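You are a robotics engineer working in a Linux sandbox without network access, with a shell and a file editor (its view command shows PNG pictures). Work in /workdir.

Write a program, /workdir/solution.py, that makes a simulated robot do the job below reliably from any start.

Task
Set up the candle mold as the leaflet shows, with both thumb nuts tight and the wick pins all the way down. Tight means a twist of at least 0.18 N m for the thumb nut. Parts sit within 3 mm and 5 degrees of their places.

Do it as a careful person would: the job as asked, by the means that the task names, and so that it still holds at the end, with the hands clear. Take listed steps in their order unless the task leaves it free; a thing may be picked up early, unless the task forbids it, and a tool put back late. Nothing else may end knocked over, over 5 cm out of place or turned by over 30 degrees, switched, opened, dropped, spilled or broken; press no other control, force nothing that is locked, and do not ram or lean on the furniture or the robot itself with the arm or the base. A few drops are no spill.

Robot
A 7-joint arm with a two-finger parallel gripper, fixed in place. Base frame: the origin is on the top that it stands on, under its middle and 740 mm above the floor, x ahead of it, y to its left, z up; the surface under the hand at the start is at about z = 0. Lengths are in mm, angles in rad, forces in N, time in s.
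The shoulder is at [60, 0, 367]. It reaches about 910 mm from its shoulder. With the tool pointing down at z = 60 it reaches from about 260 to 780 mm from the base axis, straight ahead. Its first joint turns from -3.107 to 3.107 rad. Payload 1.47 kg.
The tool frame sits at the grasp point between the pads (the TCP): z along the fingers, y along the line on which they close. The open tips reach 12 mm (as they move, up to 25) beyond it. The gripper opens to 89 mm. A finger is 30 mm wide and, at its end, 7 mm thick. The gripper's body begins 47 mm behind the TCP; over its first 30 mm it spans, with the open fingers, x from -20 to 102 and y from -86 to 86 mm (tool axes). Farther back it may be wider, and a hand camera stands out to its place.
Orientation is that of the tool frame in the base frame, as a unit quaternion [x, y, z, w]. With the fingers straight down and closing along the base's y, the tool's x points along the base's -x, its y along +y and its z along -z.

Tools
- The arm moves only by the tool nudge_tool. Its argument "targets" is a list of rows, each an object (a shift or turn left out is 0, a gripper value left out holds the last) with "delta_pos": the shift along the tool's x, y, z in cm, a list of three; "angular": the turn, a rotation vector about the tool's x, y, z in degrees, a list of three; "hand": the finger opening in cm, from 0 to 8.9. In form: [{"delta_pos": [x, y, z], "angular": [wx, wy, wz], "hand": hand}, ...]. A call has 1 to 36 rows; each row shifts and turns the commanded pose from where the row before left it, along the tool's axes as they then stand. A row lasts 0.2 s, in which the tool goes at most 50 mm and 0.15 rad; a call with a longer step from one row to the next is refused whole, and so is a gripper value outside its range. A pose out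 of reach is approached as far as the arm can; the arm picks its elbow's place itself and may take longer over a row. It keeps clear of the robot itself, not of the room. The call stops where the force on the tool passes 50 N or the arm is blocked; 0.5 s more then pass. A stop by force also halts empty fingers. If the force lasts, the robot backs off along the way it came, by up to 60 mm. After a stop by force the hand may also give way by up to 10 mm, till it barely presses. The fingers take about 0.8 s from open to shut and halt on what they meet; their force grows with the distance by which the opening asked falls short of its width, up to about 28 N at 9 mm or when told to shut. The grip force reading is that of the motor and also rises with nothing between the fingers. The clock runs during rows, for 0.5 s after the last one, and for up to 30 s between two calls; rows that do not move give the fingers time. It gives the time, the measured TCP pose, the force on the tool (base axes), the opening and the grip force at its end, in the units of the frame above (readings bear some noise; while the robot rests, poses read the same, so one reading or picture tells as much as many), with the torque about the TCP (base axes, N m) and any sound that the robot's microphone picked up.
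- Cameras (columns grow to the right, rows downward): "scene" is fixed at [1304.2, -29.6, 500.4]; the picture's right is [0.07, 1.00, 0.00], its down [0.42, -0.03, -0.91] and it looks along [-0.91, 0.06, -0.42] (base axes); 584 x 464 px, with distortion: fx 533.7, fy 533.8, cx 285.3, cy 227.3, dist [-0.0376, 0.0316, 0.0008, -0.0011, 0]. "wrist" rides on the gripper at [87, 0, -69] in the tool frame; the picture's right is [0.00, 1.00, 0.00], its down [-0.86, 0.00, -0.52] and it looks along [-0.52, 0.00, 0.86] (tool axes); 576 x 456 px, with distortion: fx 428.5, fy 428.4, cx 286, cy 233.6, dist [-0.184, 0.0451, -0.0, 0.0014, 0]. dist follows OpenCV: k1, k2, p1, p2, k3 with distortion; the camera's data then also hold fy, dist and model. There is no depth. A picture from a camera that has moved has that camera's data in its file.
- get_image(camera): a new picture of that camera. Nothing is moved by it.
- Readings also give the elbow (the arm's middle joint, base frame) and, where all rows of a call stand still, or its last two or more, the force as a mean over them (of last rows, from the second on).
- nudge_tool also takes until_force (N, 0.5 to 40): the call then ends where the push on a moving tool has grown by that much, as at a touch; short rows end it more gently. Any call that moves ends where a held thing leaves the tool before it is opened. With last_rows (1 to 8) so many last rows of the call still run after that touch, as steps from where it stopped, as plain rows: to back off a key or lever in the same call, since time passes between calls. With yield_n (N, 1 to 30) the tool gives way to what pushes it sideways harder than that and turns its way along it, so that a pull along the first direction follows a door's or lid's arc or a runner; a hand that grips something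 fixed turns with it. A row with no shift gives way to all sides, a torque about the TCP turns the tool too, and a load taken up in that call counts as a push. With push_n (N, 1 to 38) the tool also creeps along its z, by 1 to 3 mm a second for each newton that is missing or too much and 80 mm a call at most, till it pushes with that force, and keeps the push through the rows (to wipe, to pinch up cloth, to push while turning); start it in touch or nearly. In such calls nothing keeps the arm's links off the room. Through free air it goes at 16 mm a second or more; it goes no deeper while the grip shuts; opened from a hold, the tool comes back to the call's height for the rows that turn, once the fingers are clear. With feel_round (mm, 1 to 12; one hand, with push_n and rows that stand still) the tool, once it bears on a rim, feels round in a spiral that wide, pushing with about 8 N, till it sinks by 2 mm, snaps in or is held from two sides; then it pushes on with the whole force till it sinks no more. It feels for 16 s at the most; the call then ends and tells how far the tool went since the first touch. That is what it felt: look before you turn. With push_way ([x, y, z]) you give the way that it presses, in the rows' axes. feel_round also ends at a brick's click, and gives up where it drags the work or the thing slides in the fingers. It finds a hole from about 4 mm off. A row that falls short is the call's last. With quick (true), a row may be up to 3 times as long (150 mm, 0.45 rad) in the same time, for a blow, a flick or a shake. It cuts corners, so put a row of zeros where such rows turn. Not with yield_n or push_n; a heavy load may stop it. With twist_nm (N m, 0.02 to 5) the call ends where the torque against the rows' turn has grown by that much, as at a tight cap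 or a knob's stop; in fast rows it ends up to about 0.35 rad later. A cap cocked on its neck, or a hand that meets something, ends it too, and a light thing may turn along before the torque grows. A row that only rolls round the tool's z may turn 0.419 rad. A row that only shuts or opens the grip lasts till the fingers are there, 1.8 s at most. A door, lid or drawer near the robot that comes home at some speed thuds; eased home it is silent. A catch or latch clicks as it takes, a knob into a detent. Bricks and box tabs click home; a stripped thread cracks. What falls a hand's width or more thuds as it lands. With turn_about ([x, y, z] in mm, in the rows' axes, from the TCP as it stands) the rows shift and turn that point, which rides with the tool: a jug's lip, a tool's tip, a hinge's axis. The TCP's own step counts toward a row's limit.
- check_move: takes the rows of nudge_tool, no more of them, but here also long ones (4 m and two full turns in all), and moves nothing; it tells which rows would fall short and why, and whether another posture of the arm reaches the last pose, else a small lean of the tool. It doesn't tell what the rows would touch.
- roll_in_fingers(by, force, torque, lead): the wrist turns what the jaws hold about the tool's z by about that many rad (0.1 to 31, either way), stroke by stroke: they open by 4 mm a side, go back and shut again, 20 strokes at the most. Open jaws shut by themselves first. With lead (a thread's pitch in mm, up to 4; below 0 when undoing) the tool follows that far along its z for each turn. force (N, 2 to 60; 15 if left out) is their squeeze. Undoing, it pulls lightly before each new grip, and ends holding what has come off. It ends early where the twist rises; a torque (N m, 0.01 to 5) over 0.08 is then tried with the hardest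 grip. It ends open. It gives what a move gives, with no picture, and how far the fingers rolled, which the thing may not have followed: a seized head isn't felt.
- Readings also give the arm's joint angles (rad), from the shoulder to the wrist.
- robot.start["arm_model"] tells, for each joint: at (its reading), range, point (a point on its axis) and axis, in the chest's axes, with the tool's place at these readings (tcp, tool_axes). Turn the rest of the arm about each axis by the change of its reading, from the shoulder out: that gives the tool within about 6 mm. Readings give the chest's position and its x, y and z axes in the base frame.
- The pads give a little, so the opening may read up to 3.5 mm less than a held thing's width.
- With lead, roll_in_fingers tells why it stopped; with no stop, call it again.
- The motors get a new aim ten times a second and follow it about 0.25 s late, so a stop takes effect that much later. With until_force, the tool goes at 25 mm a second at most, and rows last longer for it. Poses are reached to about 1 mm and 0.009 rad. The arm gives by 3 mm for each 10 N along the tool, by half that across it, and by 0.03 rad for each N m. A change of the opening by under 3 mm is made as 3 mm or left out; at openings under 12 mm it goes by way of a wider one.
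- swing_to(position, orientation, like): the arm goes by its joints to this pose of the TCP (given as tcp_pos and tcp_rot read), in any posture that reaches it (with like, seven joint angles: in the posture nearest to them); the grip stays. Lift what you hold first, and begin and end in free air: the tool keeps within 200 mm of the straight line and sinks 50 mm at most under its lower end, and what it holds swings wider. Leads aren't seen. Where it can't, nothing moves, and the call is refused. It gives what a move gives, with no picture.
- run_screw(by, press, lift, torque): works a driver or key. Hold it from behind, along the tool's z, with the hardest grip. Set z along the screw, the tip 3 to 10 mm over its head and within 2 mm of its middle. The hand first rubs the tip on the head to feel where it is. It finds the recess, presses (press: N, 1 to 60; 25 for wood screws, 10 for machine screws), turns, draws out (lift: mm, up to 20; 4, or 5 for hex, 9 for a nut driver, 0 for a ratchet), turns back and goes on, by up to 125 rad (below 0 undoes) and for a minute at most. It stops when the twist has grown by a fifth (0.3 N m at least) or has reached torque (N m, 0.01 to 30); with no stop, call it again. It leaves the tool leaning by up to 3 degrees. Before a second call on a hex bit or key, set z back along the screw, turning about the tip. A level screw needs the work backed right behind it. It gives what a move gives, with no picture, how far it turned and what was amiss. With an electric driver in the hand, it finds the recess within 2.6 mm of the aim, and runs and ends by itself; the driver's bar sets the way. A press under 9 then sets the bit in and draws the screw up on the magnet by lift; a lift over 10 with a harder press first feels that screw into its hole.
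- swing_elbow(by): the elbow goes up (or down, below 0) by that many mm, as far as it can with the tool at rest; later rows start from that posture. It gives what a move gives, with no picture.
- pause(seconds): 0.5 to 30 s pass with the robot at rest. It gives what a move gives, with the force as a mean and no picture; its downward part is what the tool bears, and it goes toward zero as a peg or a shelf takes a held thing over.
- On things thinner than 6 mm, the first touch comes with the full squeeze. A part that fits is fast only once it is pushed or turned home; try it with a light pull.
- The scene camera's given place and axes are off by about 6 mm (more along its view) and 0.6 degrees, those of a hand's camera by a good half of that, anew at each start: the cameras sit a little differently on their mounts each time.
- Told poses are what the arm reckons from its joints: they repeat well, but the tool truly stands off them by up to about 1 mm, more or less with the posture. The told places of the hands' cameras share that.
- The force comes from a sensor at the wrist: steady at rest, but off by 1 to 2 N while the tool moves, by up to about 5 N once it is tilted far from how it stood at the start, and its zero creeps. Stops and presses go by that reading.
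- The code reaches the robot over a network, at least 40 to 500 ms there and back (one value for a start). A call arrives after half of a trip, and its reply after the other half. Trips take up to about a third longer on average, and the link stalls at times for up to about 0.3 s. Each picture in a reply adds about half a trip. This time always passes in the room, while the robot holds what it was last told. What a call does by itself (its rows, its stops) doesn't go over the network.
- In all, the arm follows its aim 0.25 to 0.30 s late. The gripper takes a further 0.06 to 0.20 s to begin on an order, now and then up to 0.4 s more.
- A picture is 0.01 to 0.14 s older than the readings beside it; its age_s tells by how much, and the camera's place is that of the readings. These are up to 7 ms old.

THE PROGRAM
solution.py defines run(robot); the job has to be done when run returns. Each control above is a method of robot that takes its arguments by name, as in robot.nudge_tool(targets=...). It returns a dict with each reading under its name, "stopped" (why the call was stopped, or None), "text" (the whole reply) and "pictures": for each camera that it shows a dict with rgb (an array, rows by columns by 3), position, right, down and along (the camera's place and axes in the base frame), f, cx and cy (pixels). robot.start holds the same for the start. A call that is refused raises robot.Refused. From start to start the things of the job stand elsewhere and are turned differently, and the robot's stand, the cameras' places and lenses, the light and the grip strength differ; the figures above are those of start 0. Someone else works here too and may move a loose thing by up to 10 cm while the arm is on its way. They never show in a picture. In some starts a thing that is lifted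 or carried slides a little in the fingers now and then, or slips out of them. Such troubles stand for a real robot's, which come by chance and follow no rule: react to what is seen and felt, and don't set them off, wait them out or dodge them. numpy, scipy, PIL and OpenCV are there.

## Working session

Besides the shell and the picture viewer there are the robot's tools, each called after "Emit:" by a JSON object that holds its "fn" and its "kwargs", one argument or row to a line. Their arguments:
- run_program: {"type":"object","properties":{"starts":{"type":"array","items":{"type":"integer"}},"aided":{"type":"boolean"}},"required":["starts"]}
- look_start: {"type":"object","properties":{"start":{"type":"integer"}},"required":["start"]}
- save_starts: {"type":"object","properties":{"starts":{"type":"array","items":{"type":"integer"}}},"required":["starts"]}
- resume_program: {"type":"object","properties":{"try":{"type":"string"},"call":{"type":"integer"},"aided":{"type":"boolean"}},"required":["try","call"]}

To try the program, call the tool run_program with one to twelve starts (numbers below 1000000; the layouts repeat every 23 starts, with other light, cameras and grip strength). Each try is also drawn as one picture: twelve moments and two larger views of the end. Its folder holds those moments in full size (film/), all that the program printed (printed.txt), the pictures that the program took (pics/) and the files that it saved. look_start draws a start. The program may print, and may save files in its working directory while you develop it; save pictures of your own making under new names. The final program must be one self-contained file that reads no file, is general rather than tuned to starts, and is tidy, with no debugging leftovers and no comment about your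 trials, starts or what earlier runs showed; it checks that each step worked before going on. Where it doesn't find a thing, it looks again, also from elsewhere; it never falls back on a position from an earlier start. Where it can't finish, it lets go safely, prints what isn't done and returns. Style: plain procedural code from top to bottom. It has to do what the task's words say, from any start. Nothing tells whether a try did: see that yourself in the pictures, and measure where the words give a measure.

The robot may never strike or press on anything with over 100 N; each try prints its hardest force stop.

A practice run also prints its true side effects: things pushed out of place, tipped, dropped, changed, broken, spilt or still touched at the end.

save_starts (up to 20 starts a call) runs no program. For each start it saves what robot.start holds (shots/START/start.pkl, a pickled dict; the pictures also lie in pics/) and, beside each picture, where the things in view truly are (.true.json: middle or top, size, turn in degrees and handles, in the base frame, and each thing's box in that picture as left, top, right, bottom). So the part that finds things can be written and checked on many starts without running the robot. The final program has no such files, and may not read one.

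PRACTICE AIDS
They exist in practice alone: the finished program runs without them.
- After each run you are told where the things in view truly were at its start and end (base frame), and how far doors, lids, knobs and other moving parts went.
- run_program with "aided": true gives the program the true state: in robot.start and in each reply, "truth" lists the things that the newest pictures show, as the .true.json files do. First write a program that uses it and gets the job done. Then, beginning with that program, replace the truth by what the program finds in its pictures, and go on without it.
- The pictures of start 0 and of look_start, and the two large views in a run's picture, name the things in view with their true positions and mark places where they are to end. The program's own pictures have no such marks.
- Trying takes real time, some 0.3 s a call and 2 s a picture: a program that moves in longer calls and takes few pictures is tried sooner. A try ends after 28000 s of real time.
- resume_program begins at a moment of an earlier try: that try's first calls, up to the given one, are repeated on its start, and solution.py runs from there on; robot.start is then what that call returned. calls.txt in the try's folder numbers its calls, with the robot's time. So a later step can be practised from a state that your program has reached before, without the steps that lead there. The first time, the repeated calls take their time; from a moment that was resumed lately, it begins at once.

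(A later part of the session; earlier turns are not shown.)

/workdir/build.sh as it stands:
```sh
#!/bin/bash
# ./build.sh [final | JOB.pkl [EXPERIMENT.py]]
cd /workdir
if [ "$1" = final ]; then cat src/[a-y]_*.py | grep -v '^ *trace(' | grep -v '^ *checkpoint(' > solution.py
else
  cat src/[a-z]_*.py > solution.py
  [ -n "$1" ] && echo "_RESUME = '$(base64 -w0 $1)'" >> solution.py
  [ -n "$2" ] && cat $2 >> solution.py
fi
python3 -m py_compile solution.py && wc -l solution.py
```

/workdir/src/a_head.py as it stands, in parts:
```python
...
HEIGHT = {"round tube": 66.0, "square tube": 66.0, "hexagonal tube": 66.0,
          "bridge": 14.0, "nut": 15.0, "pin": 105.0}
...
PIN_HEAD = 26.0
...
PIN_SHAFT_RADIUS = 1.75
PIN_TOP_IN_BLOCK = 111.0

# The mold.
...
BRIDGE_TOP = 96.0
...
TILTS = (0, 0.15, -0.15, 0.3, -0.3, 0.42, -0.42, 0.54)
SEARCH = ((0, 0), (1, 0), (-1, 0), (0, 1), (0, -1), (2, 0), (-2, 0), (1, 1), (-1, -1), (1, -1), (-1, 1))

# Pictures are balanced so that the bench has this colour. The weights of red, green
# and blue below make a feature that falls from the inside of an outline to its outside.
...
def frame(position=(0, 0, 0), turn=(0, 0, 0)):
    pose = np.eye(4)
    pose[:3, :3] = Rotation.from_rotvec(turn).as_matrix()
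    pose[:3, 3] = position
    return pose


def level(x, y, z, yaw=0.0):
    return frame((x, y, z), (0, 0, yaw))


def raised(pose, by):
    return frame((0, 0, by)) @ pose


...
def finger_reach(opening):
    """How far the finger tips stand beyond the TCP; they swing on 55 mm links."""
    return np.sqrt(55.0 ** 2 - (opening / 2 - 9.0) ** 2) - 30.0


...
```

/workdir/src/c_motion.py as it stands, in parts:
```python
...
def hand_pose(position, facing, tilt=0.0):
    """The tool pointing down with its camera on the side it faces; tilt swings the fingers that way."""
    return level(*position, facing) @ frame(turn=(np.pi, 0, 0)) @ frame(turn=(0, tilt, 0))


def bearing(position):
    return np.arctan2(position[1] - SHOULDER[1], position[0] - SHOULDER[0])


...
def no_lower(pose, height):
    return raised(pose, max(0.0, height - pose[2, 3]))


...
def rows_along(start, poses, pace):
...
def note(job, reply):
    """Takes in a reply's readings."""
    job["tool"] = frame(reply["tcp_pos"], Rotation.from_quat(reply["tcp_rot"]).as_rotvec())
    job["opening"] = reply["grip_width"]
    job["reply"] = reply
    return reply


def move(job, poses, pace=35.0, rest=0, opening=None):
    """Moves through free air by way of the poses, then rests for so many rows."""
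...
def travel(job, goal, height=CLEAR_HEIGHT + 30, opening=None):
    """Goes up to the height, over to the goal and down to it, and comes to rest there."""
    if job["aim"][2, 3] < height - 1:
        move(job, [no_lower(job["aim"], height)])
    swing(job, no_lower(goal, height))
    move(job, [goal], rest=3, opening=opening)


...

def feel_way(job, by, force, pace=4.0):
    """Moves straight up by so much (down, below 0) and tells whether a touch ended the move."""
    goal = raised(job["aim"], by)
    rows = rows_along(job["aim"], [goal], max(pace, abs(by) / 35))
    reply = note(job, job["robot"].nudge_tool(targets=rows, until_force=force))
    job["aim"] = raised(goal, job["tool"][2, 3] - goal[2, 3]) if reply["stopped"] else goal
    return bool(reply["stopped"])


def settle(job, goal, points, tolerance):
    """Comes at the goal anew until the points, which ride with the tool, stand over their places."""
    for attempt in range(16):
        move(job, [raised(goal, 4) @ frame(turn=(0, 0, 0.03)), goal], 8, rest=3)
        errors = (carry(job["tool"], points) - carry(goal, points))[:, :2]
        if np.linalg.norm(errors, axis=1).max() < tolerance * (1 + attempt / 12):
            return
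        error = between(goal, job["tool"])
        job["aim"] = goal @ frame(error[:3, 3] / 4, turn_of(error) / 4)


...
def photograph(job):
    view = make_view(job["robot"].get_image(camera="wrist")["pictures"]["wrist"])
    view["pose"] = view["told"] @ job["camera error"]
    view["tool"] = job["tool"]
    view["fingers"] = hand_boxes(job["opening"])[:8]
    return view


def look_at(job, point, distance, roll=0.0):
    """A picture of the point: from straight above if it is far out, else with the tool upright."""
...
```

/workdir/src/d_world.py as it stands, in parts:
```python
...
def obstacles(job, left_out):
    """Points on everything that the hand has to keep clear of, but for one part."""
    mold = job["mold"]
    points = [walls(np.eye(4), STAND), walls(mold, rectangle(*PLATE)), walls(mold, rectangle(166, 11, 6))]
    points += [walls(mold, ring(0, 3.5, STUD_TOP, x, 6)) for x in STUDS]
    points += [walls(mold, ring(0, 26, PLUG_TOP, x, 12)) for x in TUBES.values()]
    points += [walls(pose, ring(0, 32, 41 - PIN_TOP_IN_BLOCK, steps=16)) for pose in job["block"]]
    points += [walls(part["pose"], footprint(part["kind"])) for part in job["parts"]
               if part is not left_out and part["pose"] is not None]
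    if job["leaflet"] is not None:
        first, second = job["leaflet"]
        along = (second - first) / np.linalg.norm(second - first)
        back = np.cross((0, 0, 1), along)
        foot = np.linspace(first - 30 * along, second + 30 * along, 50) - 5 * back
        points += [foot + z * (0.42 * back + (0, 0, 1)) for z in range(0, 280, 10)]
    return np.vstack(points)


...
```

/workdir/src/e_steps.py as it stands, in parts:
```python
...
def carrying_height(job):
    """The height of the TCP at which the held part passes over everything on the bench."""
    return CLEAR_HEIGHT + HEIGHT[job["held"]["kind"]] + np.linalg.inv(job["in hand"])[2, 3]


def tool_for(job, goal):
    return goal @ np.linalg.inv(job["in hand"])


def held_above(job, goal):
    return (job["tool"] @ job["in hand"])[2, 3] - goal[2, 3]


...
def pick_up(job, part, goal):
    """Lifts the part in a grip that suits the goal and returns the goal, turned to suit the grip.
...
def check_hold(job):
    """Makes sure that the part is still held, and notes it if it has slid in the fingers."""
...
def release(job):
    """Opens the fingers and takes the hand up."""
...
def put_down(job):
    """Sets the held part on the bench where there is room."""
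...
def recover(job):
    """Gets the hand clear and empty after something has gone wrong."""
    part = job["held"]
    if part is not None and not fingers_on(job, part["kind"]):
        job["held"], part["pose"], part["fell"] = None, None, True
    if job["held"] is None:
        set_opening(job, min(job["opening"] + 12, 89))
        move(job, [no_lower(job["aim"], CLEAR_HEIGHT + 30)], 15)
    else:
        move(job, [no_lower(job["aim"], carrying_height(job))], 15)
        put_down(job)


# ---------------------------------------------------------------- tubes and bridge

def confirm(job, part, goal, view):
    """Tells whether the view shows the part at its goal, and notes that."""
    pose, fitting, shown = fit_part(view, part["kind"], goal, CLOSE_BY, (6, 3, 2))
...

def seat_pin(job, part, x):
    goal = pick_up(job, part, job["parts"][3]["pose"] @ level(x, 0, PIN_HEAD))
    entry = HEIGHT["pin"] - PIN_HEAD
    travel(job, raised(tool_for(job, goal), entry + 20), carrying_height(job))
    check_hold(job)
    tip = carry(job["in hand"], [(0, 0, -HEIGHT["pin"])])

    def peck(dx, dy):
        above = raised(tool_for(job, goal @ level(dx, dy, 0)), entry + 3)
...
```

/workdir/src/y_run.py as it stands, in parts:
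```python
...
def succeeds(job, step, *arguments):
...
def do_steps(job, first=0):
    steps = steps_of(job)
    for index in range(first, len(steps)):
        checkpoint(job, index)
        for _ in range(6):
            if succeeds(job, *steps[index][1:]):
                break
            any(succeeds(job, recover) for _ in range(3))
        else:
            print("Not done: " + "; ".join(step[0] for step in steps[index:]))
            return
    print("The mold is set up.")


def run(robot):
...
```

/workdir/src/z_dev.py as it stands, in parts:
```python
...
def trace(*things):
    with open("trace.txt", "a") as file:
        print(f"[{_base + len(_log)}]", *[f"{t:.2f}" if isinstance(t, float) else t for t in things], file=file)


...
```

View /workdir/view/z.png

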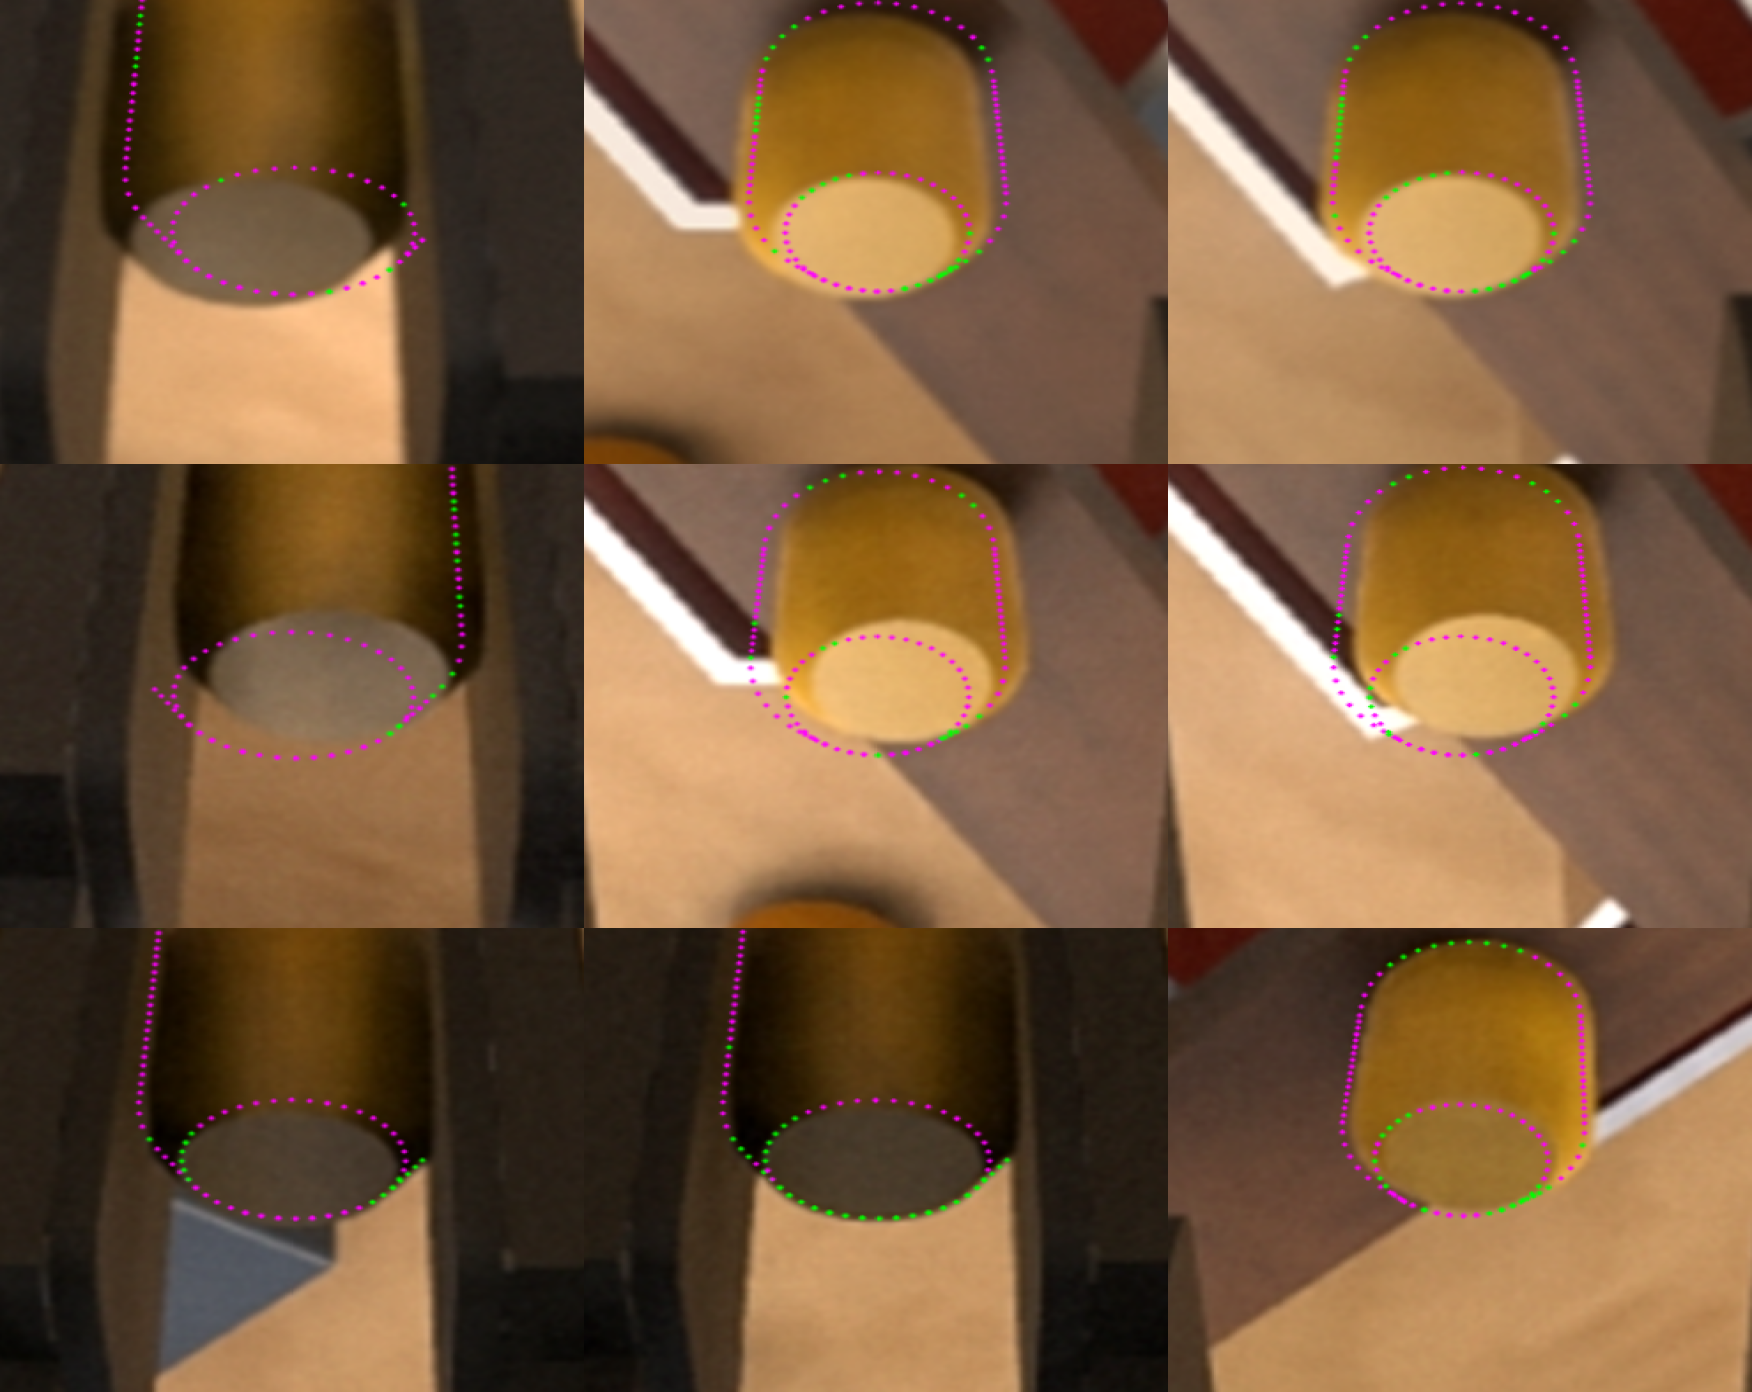

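```bash
cd /workdir && python3 - <<'E'
import re
p='src/c_motion.py'; s=open(p).read()
old=s[s.index('def feel_way('):s.index('def settle(')]
new='''def feel_towards(job, goal, force, pace):
    """Moves straight towards the goal and tells whether a touch ended the move."""
    start, way = job["aim"], goal[:3, 3] - job["aim"][:3, 3]
    rows = rows_along(start, [goal], max(pace, np.linalg.norm(way) / 35))
    reply = note(job, job["robot"].nudge_tool(targets=rows or [{}], until_force=force))
    job["aim"] = goal
    if reply["stopped"]:
        job["aim"] = frame(way * (job["tool"][:3, 3] - start[:3, 3]) @ way / (way @ way + 1e-9)) @ start
    return bool(reply["stopped"])


def feel_way(job, by, force, pace=4.0):
    """Moves straight up by so much (down, below 0) and tells whether a touch ended the move."""
    return feel_towards(job, raised(job["aim"], by), force, pace)


'''
new=new.replace('frame(way * (job["tool"][:3, 3] - start[:3, 3]) @ way / (way @ way + 1e-9)) @ start','frame(way * np.dot(job["tool"][:3, 3] - start[:3, 3], way) / (way @ way + 1e-9)) @ start')
s=s.replace(old,new); open(p,'w').write(s)

p='src/a_head.py'; s=open(p).read()
s=s.replace('''(1, -1), (-1, 1))
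''','''(1, -1), (-1, 1))
PIN_SEARCH = [(2.5 * x, y) for y in (0, 2.2, -2.2) for x in (0, 1, -1, 2, -2, 3, -3)]
''')
s=s.replace('PIN_TOP_IN_BLOCK = 111.0\n','PIN_TOP_IN_BLOCK, BLOCK_TOP = 111.0, 41.0\n')
open(p,'w').write(s)
p='src/d_world.py'; s=open(p).read()
s=s.replace('41 - PIN_TOP_IN_BLOCK','BLOCK_TOP - PIN_TOP_IN_BLOCK'); open(p,'w').write(s)

p='src/e_steps.py'; s=open(p).read()
s=s[:s.index('def seat_pin(')]+'''def thread_pin(job, goal, face):
    """Feels with the held pin's tip for the hole in a face at that height, and lets the pin down to the goal.

    A pin may lean between the pads, so the search runs mostly along them.
    """
    entry = face + HEIGHT["pin"] - goal[2, 3]
    travel(job, raised(tool_for(job, goal), entry + 20), carrying_height(job))
    for x, y in PIN_SEARCH:
        check_hold(job)
        tool = tool_for(job, goal @ level(x, y, 0))
        move(job, [raised(tool, job["aim"][2, 3] - tool[2, 3])], 8, rest=2)
        touched = feel_way(job, entry - 9 - held_above(job, goal), 3, 1.5)
        trace("  peck", x, y, touched, held_above(job, goal) - entry)
        if not touched:
            feel_towards(job, raised(tool_for(job, goal), -3), 8, 3.0)
            trace("  down", held_above(job, goal), job["reply"]["ft_force"])
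            return
        move(job, [raised(job["aim"], 7)], 7)
    raise RuntimeError(f"the {job['held']['name']} did not find its hole")


def press_home(job, goal):
    """Presses on a pin's head with the finger tips and returns how far above the goal it stops."""
    home = hand_pose(goal[:3, 3] + (0, 0, finger_reach(0)), bearing(goal[:3, 3]))
    travel(job, raised(home, max(job["aim"][2, 3] - home[2, 3], 15)), opening=0)
    feel_way(job, home[2, 3] + 6 - job["aim"][2, 3], 6)
    feel_way(job, home[2, 3] - 6 - job["aim"][2, 3], 6, 1.0)
    height = job["tool"][2, 3] - home[2, 3]
    move(job, [raised(job["aim"], 30)], 15)
    trace("  pressed", height)
    return height


def seat_pin(job, part, x):
    goal = job["parts"][3]["pose"] @ level(x, 0, PIN_HEAD)
    if part["pose"] is not None or not confirm(job, part, goal, look_at(job, goal[:3, 3], 220)):
        thread_pin(job, pick_up(job, part, goal), BRIDGE_TOP)
        release(job)
        confirm(job, part, goal, photograph(job))
    part["placed"] = abs(press_home(job, goal)) < 2.5
    part["pose"] = goal if part["placed"] else None
    if not part["placed"]:
        raise RuntimeError(f"the {part['name']} is not all the way down")
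'''
s=s.replace('''    else:
        move(job, [no_lower(job["aim"], carrying_height(job))], 15)
        put_down(job)
''','''    else:
        move(job, [no_lower(job["aim"], carrying_height(job))], 15)
        if part["kind"] == "pin":
            thread_pin(job, part["pose"], BLOCK_TOP)
            release(job)
        else:
            put_down(job)
''')
open(p,'w').write(s)

p='src/y_run.py'; s=open(p).read()
s=s.replace('''        for _ in range(6):
            if succeeds(job, *steps[index][1:]):
                break
            any(succeeds(job, recover) for _ in range(3))
        else:
            print("Not done: " + "; ".join(step[0] for step in steps[index:]))
            return
    print("The mold is set up.")
''','''        for _ in range(6):
            done = succeeds(job, *steps[index][1:])
            if done or not any(succeeds(job, recover) for _ in range(3)):
                break
        if not done:
            print("Not done: " + "; ".join(step[0] for step in steps[index:]))
            return
    move(job, [raised(job["aim"], 60)])
    print("The mold is set up.")
''')
open(p,'w').write(s)
E
./build.sh
```

```text
1372 solution.py
```

Emit:
{"fn": "run_program", "kwargs": {
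  "starts": [0,1,4,6,7,9,10,11,12,17,18,19],
  "aided": true
}}

```text
start 0: the program ran to its end; ended at 880 s after 311 calls; force stops 0; side effects: none; picture: runs/018_start0/film.png
truly, at the start (base frame, mm): round mold tube middle [322.0, -67.0, 33.0], turned -163.0 degrees; square mold tube middle [425.0, 230.0, 33.0], turned 89.0 degrees; hexagonal mold tube middle [233.0, 160.0, 33.0], turned 136.0 degrees; wick bridge middle [531.0, -125.0, 7.0], turned 142.0 degrees; wick pin middle [697.0, 134.0, 59.0], turned 0.0 degrees; wick pin middle [749.0, 133.0, 59.0], turned 0.0 degrees; wick pin middle [802.0, 134.0, 59.0], turned 0.0 degrees; thumb nut middle [764.0, -38.0, 8.0], turned 48.0 degrees; thumb nut middle [623.0, 46.0, 8.0], turned -53.0 degrees
truly, at the end (base frame, mm): round mold tube middle [378.0, 93.0, 49.0], turned -133.0 degrees; square mold tube middle [450.0, 93.0, 49.0], turned 90.0 degrees; hexagonal mold tube middle [522.0, 93.0, 49.0], turned 120.0 degrees; wick bridge middle [449.0, 93.0, 89.0], turned 180.0 degrees; wick pin middle [378.0, 93.0, 69.0], turned 3.0 degrees; wick pin middle [450.0, 93.0, 69.0], turned 0.0 degrees; wick pin middle [521.0, 93.0, 69.0], turned -1.0 degrees; thumb nut middle [575.0, 93.0, 103.0], turned 83.0 degrees; thumb nut middle [325.0, 93.0, 103.0], turned 17.0 degrees; leaflet middle [414.0, 398.0, 133.0], turned 7.0 degrees
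Trouble: the fingers did not close on the second nut
The mold is set up.
cpu 27 calls 311 pictures 58

start 1: the program ran to its end; ended at 1028 s after 327 calls; force stops 0; side effects: none; picture: runs/018_start1/film.png
truly, at the start (base frame, mm): round mold tube middle [745.0, 211.0, 33.0], turned -76.0 degrees; square mold tube middle [608.0, 38.0, 33.0], turned -64.0 degrees; hexagonal mold tube middle [568.0, 384.0, 33.0], turned 41.0 degrees; wick bridge middle [402.0, 268.0, 7.0], turned 78.0 degrees; wick pin middle [380.0, -93.0, 59.0], turned -135.0 degrees; wick pin middle [343.0, -129.0, 59.0], turned -135.0 degrees; wick pin middle [305.0, -167.0, 59.0], turned -135.0 degrees; thumb nut middle [166.0, -166.0, 8.0], turned -159.0 degrees; thumb nut middle [333.0, 58.0, 8.0], turned 101.0 degrees
truly, at the end (base frame, mm): round mold tube middle [576.0, 162.0, 49.0], turned -75.0 degrees; square mold tube middle [525.0, 111.0, 49.0], turned -45.0 degrees; hexagonal mold tube middle [475.0, 60.0, 49.0], turned 45.0 degrees; wick bridge middle [525.0, 110.0, 89.0], turned 45.0 degrees; wick pin middle [475.0, 60.0, 69.0], turned -111.0 degrees; wick pin middle [525.0, 111.0, 69.0], turned -90.0 degrees; wick pin middle [577.0, 161.0, 69.0], turned -88.0 degrees; thumb nut middle [437.0, 23.0, 103.0], turned -49.0 degrees; thumb nut middle [614.0, 199.0, 103.0], turned 107.0 degrees; leaflet middle [743.0, -95.0, 133.0], turned -139.0 degrees
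The mold is set up.
cpu 28 calls 327 pictures 62

start 4: the program ran to its end; ended at 846 s after 292 calls; force stops 0; side effects: none; picture: runs/018_start4/film.png
truly, at the start (base frame, mm): round mold tube middle [284.0, 791.0, 33.0], turned -165.0 degrees; square mold tube middle [387.0, 415.0, 33.0], turned 115.0 degrees; hexagonal mold tube middle [189.0, 570.0, 33.0], turned -61.0 degrees; wick bridge middle [154.0, 334.0, 7.0], turned -56.0 degrees; wick pin middle [334.0, 203.0, 59.0], turned -90.0 degrees; wick pin middle [333.0, 151.0, 59.0], turned -90.0 degrees; wick pin middle [334.0, 98.0, 59.0], turned -90.0 degrees; thumb nut middle [433.0, 197.0, 8.0], turned -49.0 degrees; thumb nut middle [450.0, 257.0, 8.0], turned 55.0 degrees
truly, at the end (base frame, mm): round mold tube middle [293.0, 522.0, 49.0], turned -179.0 degrees; square mold tube middle [293.0, 450.0, 49.0], turned 180.0 degrees; hexagonal mold tube middle [294.0, 378.0, 49.0], turned -30.0 degrees; wick bridge middle [294.0, 450.0, 89.0], turned -90.0 degrees; wick pin middle [294.0, 378.0, 69.0], turned -67.0 degrees; wick pin middle [294.0, 450.0, 69.0], turned -66.0 degrees; wick pin middle [294.0, 522.0, 69.0], turned -54.0 degrees; thumb nut middle [293.0, 325.0, 103.0], turned -39.0 degrees; thumb nut middle [293.0, 575.0, 104.0], turned -48.0 degrees; leaflet middle [560.0, 553.0, 133.0], turned -85.0 degrees
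The mold is set up.
cpu 27 calls 292 pictures 55

start 6: the program ran to its end; ended at 1039 s after 386 calls; force stops 0; side effects: none; picture: runs/018_start6/film.png
truly, at the start (base frame, mm): round mold tube middle [259.0, 189.0, 33.0], turned 135.0 degrees; square mold tube middle [313.0, 426.0, 33.0], turned -157.0 degrees; hexagonal mold tube middle [47.0, 303.0, 33.0], turned 169.0 degrees; wick bridge middle [601.0, 128.0, 7.0], turned 153.0 degrees; wick pin middle [597.0, 334.0, 59.0], turned 0.0 degrees; wick pin middle [649.0, 333.0, 59.0], turned 0.0 degrees; wick pin middle [702.0, 334.0, 59.0], turned 0.0 degrees; thumb nut middle [410.0, 439.0, 8.0], turned -23.0 degrees; thumb nut middle [468.0, 463.0, 8.0], turned -116.0 degrees; leaflet middle [385.0, 608.0, 133.0], turned -1.0 degrees; milk pan middle [-150.0, 565.0, 49.0], turned 160.0 degrees
truly, at the end (base frame, mm): round mold tube middle [278.0, 293.0, 49.0], turned 134.0 degrees; square mold tube middle [350.0, 293.0, 49.0], turned 180.0 degrees; hexagonal mold tube middle [422.0, 293.0, 49.0], turned 60.0 degrees; wick bridge middle [349.0, 293.0, 89.0], turned 180.0 degrees; wick pin middle [277.0, 293.0, 69.0], turned 20.0 degrees; wick pin middle [350.0, 294.0, 69.0], turned 19.0 degrees; wick pin middle [421.0, 293.0, 69.0], turned 17.0 degrees; thumb nut middle [225.0, 293.0, 103.0], turned 13.0 degrees; thumb nut middle [475.0, 293.0, 103.0], turned -68.0 degrees; leaflet middle [385.0, 608.0, 133.0], turned -1.0 degrees
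truly, parts that move: kitchen scale tare button slides from 0 (shut) to 2 (open) mm: -0 at the start, -0 to -0 on the way, -0 at the end
Trouble: the fingers did not close on the second nut
Trouble: a nut could not be turned: it turns too hard, or the strokes slip, at about 0.27 N m
The mold is set up.
cpu 29 calls 386 pictures 72

start 7: the program ran to its end; ended at 1023 s after 348 calls; force stops 0; side effects: none; picture: runs/018_start7/film.png
truly, at the start (base frame, mm): round mold tube middle [101.0, 767.0, 33.0], turned 54.0 degrees; square mold tube middle [408.0, 538.0, 33.0], turned 88.0 degrees; hexagonal mold tube middle [104.0, 654.0, 33.0], turned 156.0 degrees; wick bridge middle [214.0, 518.0, 7.0], turned -87.0 degrees; wick pin middle [334.0, 303.0, 59.0], turned -90.0 degrees; wick pin middle [334.0, 251.0, 59.0], turned -90.0 degrees; wick pin middle [334.0, 198.0, 59.0], turned -90.0 degrees; thumb nut middle [443.0, 399.0, 8.0], turned 116.0 degrees; thumb nut middle [154.0, 428.0, 8.0], turned -143.0 degrees
truly, at the end (base frame, mm): round mold tube middle [294.0, 622.0, 49.0], turned 40.0 degrees; square mold tube middle [293.0, 550.0, 49.0], turned 90.0 degrees; hexagonal mold tube middle [294.0, 478.0, 49.0], turned 150.0 degrees; wick bridge middle [293.0, 551.0, 89.0], turned -90.0 degrees; wick pin middle [293.0, 479.0, 69.0], turned -73.0 degrees; wick pin middle [293.0, 623.0, 69.0], turned -62.0 degrees; wick pin middle [294.0, 551.0, 69.0], turned -67.0 degrees; thumb nut middle [293.0, 425.0, 103.0], turned 114.0 degrees; thumb nut middle [293.0, 675.0, 104.0], turned -51.0 degrees; leaflet middle [611.0, 451.0, 133.0], turned -88.0 degrees
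truly, parts that move: kitchen scale tare button slides from 0 (shut) to 2 (open) mm: -0 at the start, -0 to -0 on the way, -0 at the end
Trouble: a nut could not be turned: it turns too hard, or the strokes slip, at about 0.22 N m
The mold is set up.
cpu 29 calls 348 pictures 62

start 9: the program ran to its end; ended at 363 s after 178 calls; force stops 0; side effects: none; picture: runs/018_start9/film.png
truly, at the start (base frame, mm): round mold tube middle [251.0, 142.0, 33.0], turned -100.0 degrees; square mold tube middle [229.0, 255.0, 33.0], turned -76.0 degrees; hexagonal mold tube middle [267.0, 17.0, 33.0], turned 91.0 degrees; wick bridge middle [465.0, 4.0, 7.0], turned 1.0 degrees; wick pin middle [697.0, 134.0, 59.0], turned 0.0 degrees; wick pin middle [749.0, 133.0, 59.0], turned 0.0 degrees; wick pin middle [802.0, 134.0, 59.0], turned 0.0 degrees; thumb nut middle [693.0, 33.0, 8.0], turned -120.0 degrees; thumb nut middle [667.0, -45.0, 8.0], turned 123.0 degrees; leaflet middle [465.0, 411.0, 133.0], turned 3.0 degrees
truly, at the end (base frame, mm): round mold tube middle [378.0, 93.0, 49.0], turned -100.0 degrees; square mold tube middle [450.0, 93.0, 49.0], turned -90.0 degrees; hexagonal mold tube middle [522.0, 93.0, 49.0], turned 0.0 degrees; wick bridge middle [465.0, 4.0, 7.0], turned 1.0 degrees; wick pin middle [697.0, 134.0, 59.0], turned 0.0 degrees; wick pin middle [749.0, 133.0, 59.0], turned 0.0 degrees; wick pin middle [802.0, 134.0, 59.0], turned 0.0 degrees; thumb nut middle [693.0, 33.0, 8.0], turned -120.0 degrees; thumb nut middle [667.0, -45.0, 8.0], turned 123.0 degrees; leaflet middle [465.0, 411.0, 133.0], turned 3.0 degrees
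Trouble: the fingers did not close on the hexagonal tube
Trouble: it found no way there; nothing moved
Trouble: the hand met something on its way to the bridge
Trouble: the hand met something on its way to the bridge
Trouble: the hand met something on its way to the bridge
Trouble: the hand met something on its way to the bridge
Trouble: the hand met something on its way to the bridge
Trouble: the hand met something on its way to the bridge
Not done: laying the bridge over the studs; starting the first nut on its stud; starting the second nut on its stud; tightening the nuts; pushing the first pin down; pushing the second pin down; pushing the third pin down
cpu 25 calls 178 pictures 36

start 10: the program ran to its end; ended at 997 s after 324 calls; force stops 0; side effects: none; picture: runs/018_start10/film.png
truly, at the start (base frame, mm): round mold tube middle [336.0, 309.0, 33.0], turned 135.0 degrees; square mold tube middle [104.0, 342.0, 33.0], turned -59.0 degrees; hexagonal mold tube middle [214.0, 316.0, 33.0], turned 70.0 degrees; wick bridge middle [303.0, -30.0, 7.0], turned -161.0 degrees; wick pin middle [597.0, 234.0, 59.0], turned 0.0 degrees; wick pin middle [649.0, 233.0, 59.0], turned 0.0 degrees; wick pin middle [702.0, 234.0, 59.0], turned 0.0 degrees; thumb nut middle [717.0, 82.0, 8.0], turned 179.0 degrees; thumb nut middle [426.0, 287.0, 8.0], turned 59.0 degrees
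truly, at the end (base frame, mm): round mold tube middle [278.0, 193.0, 49.0], turned 135.0 degrees; square mold tube middle [350.0, 193.0, 49.0], turned 180.0 degrees; hexagonal mold tube middle [422.0, 193.0, 49.0], turned 60.0 degrees; wick bridge middle [349.0, 192.0, 89.0], turned 180.0 degrees; wick pin middle [277.0, 192.0, 69.0], turned 37.0 degrees; wick pin middle [350.0, 192.0, 69.0], turned 16.0 degrees; wick pin middle [421.0, 193.0, 69.0], turned 22.0 degrees; thumb nut middle [475.0, 193.0, 104.0], turned 177.0 degrees; thumb nut middle [225.0, 193.0, 103.0], turned 48.0 degrees; leaflet middle [431.0, 481.0, 133.0], turned 5.0 degrees
truly, parts that move: kitchen scale tare button slides from 0 (shut) to 2 (open) mm: -0 at the start, -0 to -0 on the way, -0 at the end
The mold is set up.
cpu 29 calls 324 pictures 61

start 11: the program ran to its end; ended at 889 s after 334 calls; force stops 0; side effects: none; picture: runs/018_start11/film.png
truly, at the start (base frame, mm): round mold tube middle [118.0, 276.0, 33.0], turned 87.0 degrees; square mold tube middle [84.0, 363.0, 33.0], turned -82.0 degrees; hexagonal mold tube middle [243.0, 378.0, 33.0], turned -137.0 degrees; wick bridge middle [497.0, 116.0, 7.0], turned 6.0 degrees; wick pin middle [597.0, 334.0, 59.0], turned 0.0 degrees; wick pin middle [649.0, 333.0, 59.0], turned 0.0 degrees; wick pin middle [702.0, 334.0, 59.0], turned 0.0 degrees; thumb nut middle [663.0, 398.0, 8.0], turned 32.0 degrees; thumb nut middle [563.0, 196.0, 8.0], turned -125.0 degrees; leaflet middle [351.0, 577.0, 133.0], turned 1.0 degrees
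truly, at the end (base frame, mm): round mold tube middle [278.0, 293.0, 49.0], turned 116.0 degrees; square mold tube middle [350.0, 293.0, 49.0], turned 180.0 degrees; hexagonal mold tube middle [422.0, 293.0, 49.0], turned 120.0 degrees; wick bridge middle [350.0, 293.0, 90.0], turned 0.0 degrees; wick pin middle [278.0, 294.0, 69.0], turned 34.0 degrees; wick pin middle [351.0, 294.0, 69.0], turned 14.0 degrees; wick pin middle [423.0, 293.0, 69.0], turned 13.0 degrees; thumb nut middle [475.0, 293.0, 103.0], turned -12.0 degrees; thumb nut middle [225.0, 293.0, 106.0], turned 7.0 degrees; leaflet middle [351.0, 577.0, 133.0], turned 1.0 degrees
truly, parts that move: kitchen scale tare button slides from 0 (shut) to 2 (open) mm: -0 at the start, -0 to -0 on the way, -0 at the end
Trouble: the fingers did not close on the round tube
The mold is set up.
cpu 30 calls 334 pictures 63

start 12: the program ran to its end; ended at 1137 s after 408 calls; force stops 0; side effects: none; picture: runs/018_start12/film.png
truly, at the start (base frame, mm): round mold tube middle [304.0, 722.0, 33.0], turned -57.0 degrees; square mold tube middle [395.0, 610.0, 33.0], turned 140.0 degrees; hexagonal mold tube middle [192.0, 603.0, 33.0], turned -21.0 degrees; wick bridge middle [92.0, 413.0, 7.0], turned 72.0 degrees; wick pin middle [334.0, 203.0, 59.0], turned -90.0 degrees; wick pin middle [333.0, 151.0, 59.0], turned -90.0 degrees; wick pin middle [334.0, 98.0, 59.0], turned -90.0 degrees; thumb nut middle [407.0, 167.0, 8.0], turned -5.0 degrees; thumb nut middle [227.0, 60.0, 8.0], turned 161.0 degrees
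truly, at the end (base frame, mm): round mold tube middle [293.0, 522.0, 49.0], turned -73.0 degrees; square mold tube middle [293.0, 450.0, 49.0], turned 180.0 degrees; hexagonal mold tube middle [293.0, 378.0, 49.0], turned -31.0 degrees; wick bridge middle [293.0, 450.0, 89.0], turned 90.0 degrees; wick pin middle [293.0, 378.0, 69.0], turned -70.0 degrees; wick pin middle [293.0, 522.0, 69.0], turned -56.0 degrees; wick pin middle [294.0, 450.0, 69.0], turned -63.0 degrees; thumb nut middle [293.0, 575.0, 104.0], turned 133.0 degrees; thumb nut middle [293.0, 325.0, 103.0], turned -175.0 degrees; leaflet middle [600.0, 466.0, 133.0], turned -93.0 degrees
Trouble: a nut could not be turned: it turns too hard, or the strokes slip, at about 0.17 N m
The mold is set up.
cpu 30 calls 408 pictures 77

start 17: the program ran to its end; ended at 1045 s after 403 calls; force stops 0; side effects: none; picture: runs/018_start17/film.png
truly, at the start (base frame, mm): round mold tube middle [58.0, 286.0, 33.0], turned 64.0 degrees; square mold tube middle [457.0, 424.0, 33.0], turned -42.0 degrees; hexagonal mold tube middle [340.0, 381.0, 33.0], turned -111.0 degrees; wick bridge middle [421.0, 168.0, 7.0], turned -21.0 degrees; wick pin middle [597.0, 334.0, 59.0], turned 0.0 degrees; wick pin middle [649.0, 333.0, 59.0], turned 0.0 degrees; wick pin middle [702.0, 334.0, 59.0], turned 0.0 degrees; thumb nut middle [663.0, 411.0, 8.0], turned 81.0 degrees; thumb nut middle [524.0, 371.0, 8.0], turned 3.0 degrees
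truly, at the end (base frame, mm): round mold tube middle [278.0, 293.0, 49.0], turned 19.0 degrees; square mold tube middle [350.0, 293.0, 49.0], turned -90.0 degrees; hexagonal mold tube middle [422.0, 293.0, 49.0], turned 180.0 degrees; wick bridge middle [350.0, 293.0, 89.0], turned 0.0 degrees; wick pin middle [278.0, 294.0, 69.0], turned 43.0 degrees; wick pin middle [350.0, 294.0, 69.0], turned 14.0 degrees; wick pin middle [422.0, 293.0, 69.0], turned 11.0 degrees; thumb nut middle [225.0, 293.0, 103.0], turned 102.0 degrees; thumb nut middle [475.0, 293.0, 103.0], turned 80.0 degrees; leaflet middle [352.0, 607.0, 133.0], turned 4.0 degrees
Trouble: the fingers did not close on the square tube
Trouble: a move was stopped: stopped in row 4: the held thing left the tool; the commanded pose is now the measured one
Trouble: a swing was stopped: the held thing left the tool; the commanded pose is now the measured one
Trouble: a move was stopped: stopped in row 1: the held thing left the tool; the commanded pose is now the measured one
The mold is set up.
cpu 42 calls 403 pictures 79

start 18: the program ran to its end; ended at 750 s after 370 calls; force stops 0; side effects: none; picture: runs/018_start18/film.png
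truly, at the start (base frame, mm): round mold tube middle [666.0, 4.0, 33.0], turned 103.0 degrees; square mold tube middle [817.0, -272.0, 33.0], turned 88.0 degrees; hexagonal mold tube middle [542.0, -362.0, 33.0], turned 6.0 degrees; wick bridge middle [554.0, -157.0, 7.0], turned 177.0 degrees; wick pin middle [353.0, -284.0, 59.0], turned -180.0 degrees; wick pin middle [301.0, -283.0, 59.0], turned -180.0 degrees; wick pin middle [248.0, -284.0, 59.0], turned -180.0 degrees; thumb nut middle [246.0, -399.0, 8.0], turned 164.0 degrees; thumb nut middle [587.0, -45.0, 8.0], turned 137.0 degrees
truly, at the end (base frame, mm): round mold tube middle [672.0, -243.0, 49.0], turned 88.0 degrees; square mold tube middle [778.0, -235.0, 32.0], turned 171.0 degrees; hexagonal mold tube middle [542.0, -362.0, 33.0], turned 6.0 degrees; wick bridge middle [553.0, -157.0, 7.0], turned 177.0 degrees; wick pin middle [353.0, -284.0, 59.0], turned -180.0 degrees; wick pin middle [301.0, -283.0, 59.0], turned -180.0 degrees; wick pin middle [248.0, -284.0, 59.0], turned -180.0 degrees; thumb nut middle [246.0, -399.0, 8.0], turned 164.0 degrees; thumb nut middle [587.0, -45.0, 8.0], turned 137.0 degrees; leaflet middle [691.0, -536.0, 133.0], turned -172.0 degrees
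truly, parts that move: kitchen scale tare button slides from 0 (shut) to 2 (open) mm: -0 at the start, -0 to -0 on the way, -0 at the end
Trouble: a move was stopped: stopped in row 3: the held thing left the tool; the commanded pose is now the measured one
Trouble: a move was stopped: stopped in row 4: the held thing left the tool; the commanded pose is now the measured one
Trouble: the square tube was not found
Trouble: the square tube was not found
Trouble: the square tube was not found
Trouble: the square tube was not found
Trouble: the square tube was not found
Not done: standing the square tube on its plug; standing the hexagonal tube on its plug; laying the bridge over the studs; starting the first nut on its stud; starting the second nut on its stud; tightening the nuts; pushing the first pin down; pushing the second pin down; pushing the third pin down
cpu 174 calls 370 pictures 113

start 19: the program ran to its end; ended at 961 s after 350 calls; force stops 0; side effects: none; picture: runs/018_start19/film.png
truly, at the start (base frame, mm): round mold tube middle [329.0, 388.0, 33.0], turned 59.0 degrees; square mold tube middle [210.0, 322.0, 33.0], turned 35.0 degrees; hexagonal mold tube middle [347.0, 149.0, 33.0], turned 40.0 degrees; wick bridge middle [508.0, 100.0, 7.0], turned -122.0 degrees; wick pin middle [697.0, 334.0, 59.0], turned 0.0 degrees; wick pin middle [749.0, 333.0, 59.0], turned 0.0 degrees; wick pin middle [802.0, 334.0, 59.0], turned 0.0 degrees; thumb nut middle [669.0, 229.0, 8.0], turned -137.0 degrees; thumb nut middle [709.0, 141.0, 8.0], turned 59.0 degrees; leaflet middle [354.0, 558.0, 133.0], turned 1.0 degrees
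truly, at the end (base frame, mm): round mold tube middle [378.0, 293.0, 49.0], turned 44.0 degrees; square mold tube middle [450.0, 293.0, 49.0], turned 0.0 degrees; hexagonal mold tube middle [522.0, 293.0, 49.0], turned 0.0 degrees; wick bridge middle [450.0, 293.0, 89.0], turned 180.0 degrees; wick pin middle [379.0, 293.0, 69.0], turned 18.0 degrees; wick pin middle [451.0, 294.0, 69.0], turned 17.0 degrees; wick pin middle [523.0, 292.0, 69.0], turned 61.0 degrees; thumb nut middle [575.0, 293.0, 103.0], turned -151.0 degrees; thumb nut middle [325.0, 293.0, 104.0], turned 150.0 degrees; leaflet middle [354.0, 558.0, 133.0], turned 1.0 degrees
truly, parts that move: kitchen scale tare button slides from 0 (shut) to 2 (open) mm: -0 at the start, -0 to -0 on the way, -0 at the end
The mold is set up.
cpu 27 calls 350 pictures 67
```

```bash
cd /workdir; sed -n '/== 5/,/== 8/p' runs/018_start11/trace.txt | cut -c1-150; echo; sed -n '/== 7/,/== 8/p' runs/018_start6/trace.txt | cut -c1-150;  echo; sed -n '/== 7/,/== 8/p' runs/018_start12/trace.txt | cut -c1-150
```

```text
[138] == 5 t 247.30
[138]   plan first nut 0.59 tilt 0.00 at [ 0.    0.   12.32] rolls 0.11 0.01
[141]   check every row is in reach
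[142]   seen [ 0.08 -0.45 -0.  ] [ 0. -0.  0.]
[146]   regrip 26.90 0.39
[150]   gripped 25.30 moved [-0.32 -0.63  0.31] off [-0.43 -0.89  0.53] fit 0.79
[155]   in hand 0.78
[157]   nut turned [0.65 0.27 5.82] [-0.1, -0.5, 3.4] None
[158]   nut pulled True 5.82 [-0.2, 0.5, 0.1]
[162]   nut at [ 0.67 -0.18] 5.43 0.97
[162] == 6 t 289.10
[162]   plan second nut inf
[162]   plan second nut 4.49 tilt 0.54 at [-9.55  0.   16.5 ] rolls 1.32 0.06
[165]   check every row is in reach
[166]   seen [ 0.59 -0.57 -0.  ] [ 0.  0. -0.]
[171]   gripped 25.30 moved [ 0.5  -0.93  0.05] off [ 2.39 -0.88 -0.41] fit 0.57
[176]   in hand 0.58
[176]   slid? [ 0.25 -0.13  1.59] [  0.01 141.88  -0.01] 0.55
[179]   in hand 0.62
[179]   slid? [0.35 0.01 1.67] [ 0.02 90.52 -0.03] 0.62
[179]   put down True 0.13
[182]   plan second nut 0.59 tilt 0.00 at [ 0.    0.   12.32] rolls 0.06 0.09
[185]   check every row is in reach
[186]   seen [-0.77  0.09  0.  ] [ 0.  0. -0.]
[191]   gripped 25.00 moved [-0.23 -0.73  0.42] off [-0.75 -0.87  0.53] fit 0.77
[196]   in hand 0.93
[199]   nut turned [1.37 0.68 5.63] [-3.7, 0.2, 3.7] None
[200]   nut pulled True 5.63 [-2.5, 1.6, 0.2]
[204]   nut at [ 0.6  -0.54] 5.50 0.97
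[204] == 7 t 369.50
[208]   rolled 12.57 6 None [224.7 293.1 127.7] 427.20
[211]   nut at [ 0.89 -0.75] 3.46 0.95
[216]   rolled 19.02 7 None [474.2 293.4 124.7] 500.00
[217]   rolled 15.71 6 None [474.4 293.  122.6] 562.00
[218]   rolled 1.76 3 the twist at the wrist rose to the torque asked for [474.3 293.6 122.6] 586.60
[219]   rolled -4.50 2 None [474.9 293.4 123.1] 598.60
[222]   nut at [ 1.89 -0.66] 0.86 0.91
[227]   rolled 8.95 6 the twist at the wrist rose to the torque asked for [224.4 292.8 126.8] 657.20
[230]   nut at [ 1.1 -0.6] 2.29 0.97
[235]   rolled 5.38 4 the twist at the wrist rose to the torque asked for [474.5 292.9 123.5] 696.20
[238]   nut at [ 1.2  -0.26] -0.61 0.83
[243]   rolled 0.37 2 the twist at the wrist rose to the torque asked for [223.7 292.4 126.3] 720.40
[246]   nut at [ 0.73 -0.65] 2.33 0.96
[246] == 8 t 723.80

[184] == 7 t 333.80
[188]   rolled 12.57 6 None [225.  293.3 127.5] 390.80
[191]   nut at [ 1.22 -0.47] 3.97 0.95
[196]   rolled 19.02 7 None [474.8 292.9 129. ] 465.00
[197]   rolled 15.71 6 None [474.3 292.9 128.1] 528.30
[198]   rolled 1.48 3 the twist at the wrist rose to the torque asked for [474.8 293.2 128. ] 551.70
[199]   rolled -4.50 2 None [474.5 293.2 128.5] 563.80
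[202]   nut at [ 1.07 -0.38] 0.37 0.97
[207]   rolled 18.33 7 None [224.8 293.3 125.6] 637.70
[208]   rolled 4.73 4 the twist at the wrist rose to the torque asked for [224.9 293.2 124.1] 672.70
[211]   nut at [ 0.9  -0.42] 0.16 0.97
[216]   rolled 2.11 3 it turns too hard, or the strokes slip, at about 0.27 N m [475.3 293.1 124.2] 702.50
[216] !! a nut could not be turned: it turns too hard, or the strokes slip, at about 0.27 N m
[222]   rolled 0.00 2 the twist at the wrist rose to the torque asked for [474.1 292.5 124.8] 724.50
[223]   rolled -0.17 2 the twist at the wrist rose to the torque asked for [474.4 292.5 124.6] 737.00
[226]   nut at [ 0.85 -0.39] -0.10 1.00
[231]   rolled 0.37 2 the twist at the wrist rose to the torque asked for [224.4 292.7 124.9] 760.00
[234]   nut at [ 0.63 -0.23] 0.34 0.98
[239]   rolled 0.77 2 the twist at the wrist rose to the torque asked for [474.3 292.6 124.1] 785.30
[242]   nut at [ 0.82 -0.68] 0.20 0.98
[247]   rolled 0.37 2 the twist at the wrist rose to the torque asked for [224.7 293.  124.2] 809.00
[250]   nut at [ 0.93 -0.51] 0.24 0.96
[250] == 8 t 812.50

[191] == 7 t 376.20
[195]   rolled 12.57 5 None [292.6 575.2 126.8] 425.40
[198]   nut at [0.2 1.1] 3.96 0.87
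[203]   rolled 18.50 7 None [293.3 325.9 126.5] 502.90
[204]   rolled 15.71 6 None [292.9 324.5 123.8] 567.20
[205]   rolled 2.32 3 the twist at the wrist rose to the torque asked for [293.  325.1 123.4] 591.50
[206]   rolled -4.50 2 None [292.6 324.4 123. ] 603.80
[209]   nut at [1.28 1.81] -0.13 0.83
[214]   rolled 8.78 5 the twist at the wrist rose to the torque asked for [292.  575.9 126.1] 656.30
[217]   nut at [0.12 0.94] 2.35 0.95
[222]   rolled 4.45 4 the twist at the wrist rose to the torque asked for [292.7 325.4 122.5] 695.40
[225]   nut at [1.07 1.8 ] -0.25 0.94
[230]   rolled 6.79 5 it turns too hard, or the strokes slip, at about 0.17 N m [293.1 575.7 124.2] 746.20
[230] !! a nut could not be turned: it turns too hard, or the strokes slip, at about 0.17 N m
[236]   rolled 0.00 2 the twist at the wrist rose to the torque asked for [292.2 324.6 122.9] 767.60
[237]   rolled -0.17 2 the twist at the wrist rose to the torque asked for [292.7 324.5 122.6] 780.50
[240]   nut at [1.16 1.89] -0.55 0.93
[245]   rolled 5.48 4 the twist at the wrist rose to the torque asked for [292.9 575.5 125.4] 822.80
[248]   nut at [0.1 0.9] 0.25 0.97
[253]   rolled 0.37 2 the twist at the wrist rose to the torque asked for [292.  325.  122.9] 848.20
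[256]   nut at [1.16 1.7 ] -0.27 0.95
[261]   rolled 0.02 2 the twist at the wrist rose to the torque asked for [292.2 574.4 123.8] 872.10
[264]   nut at [0.19 1.14] 0.53 0.97
[264] == 8 t 875.40
```

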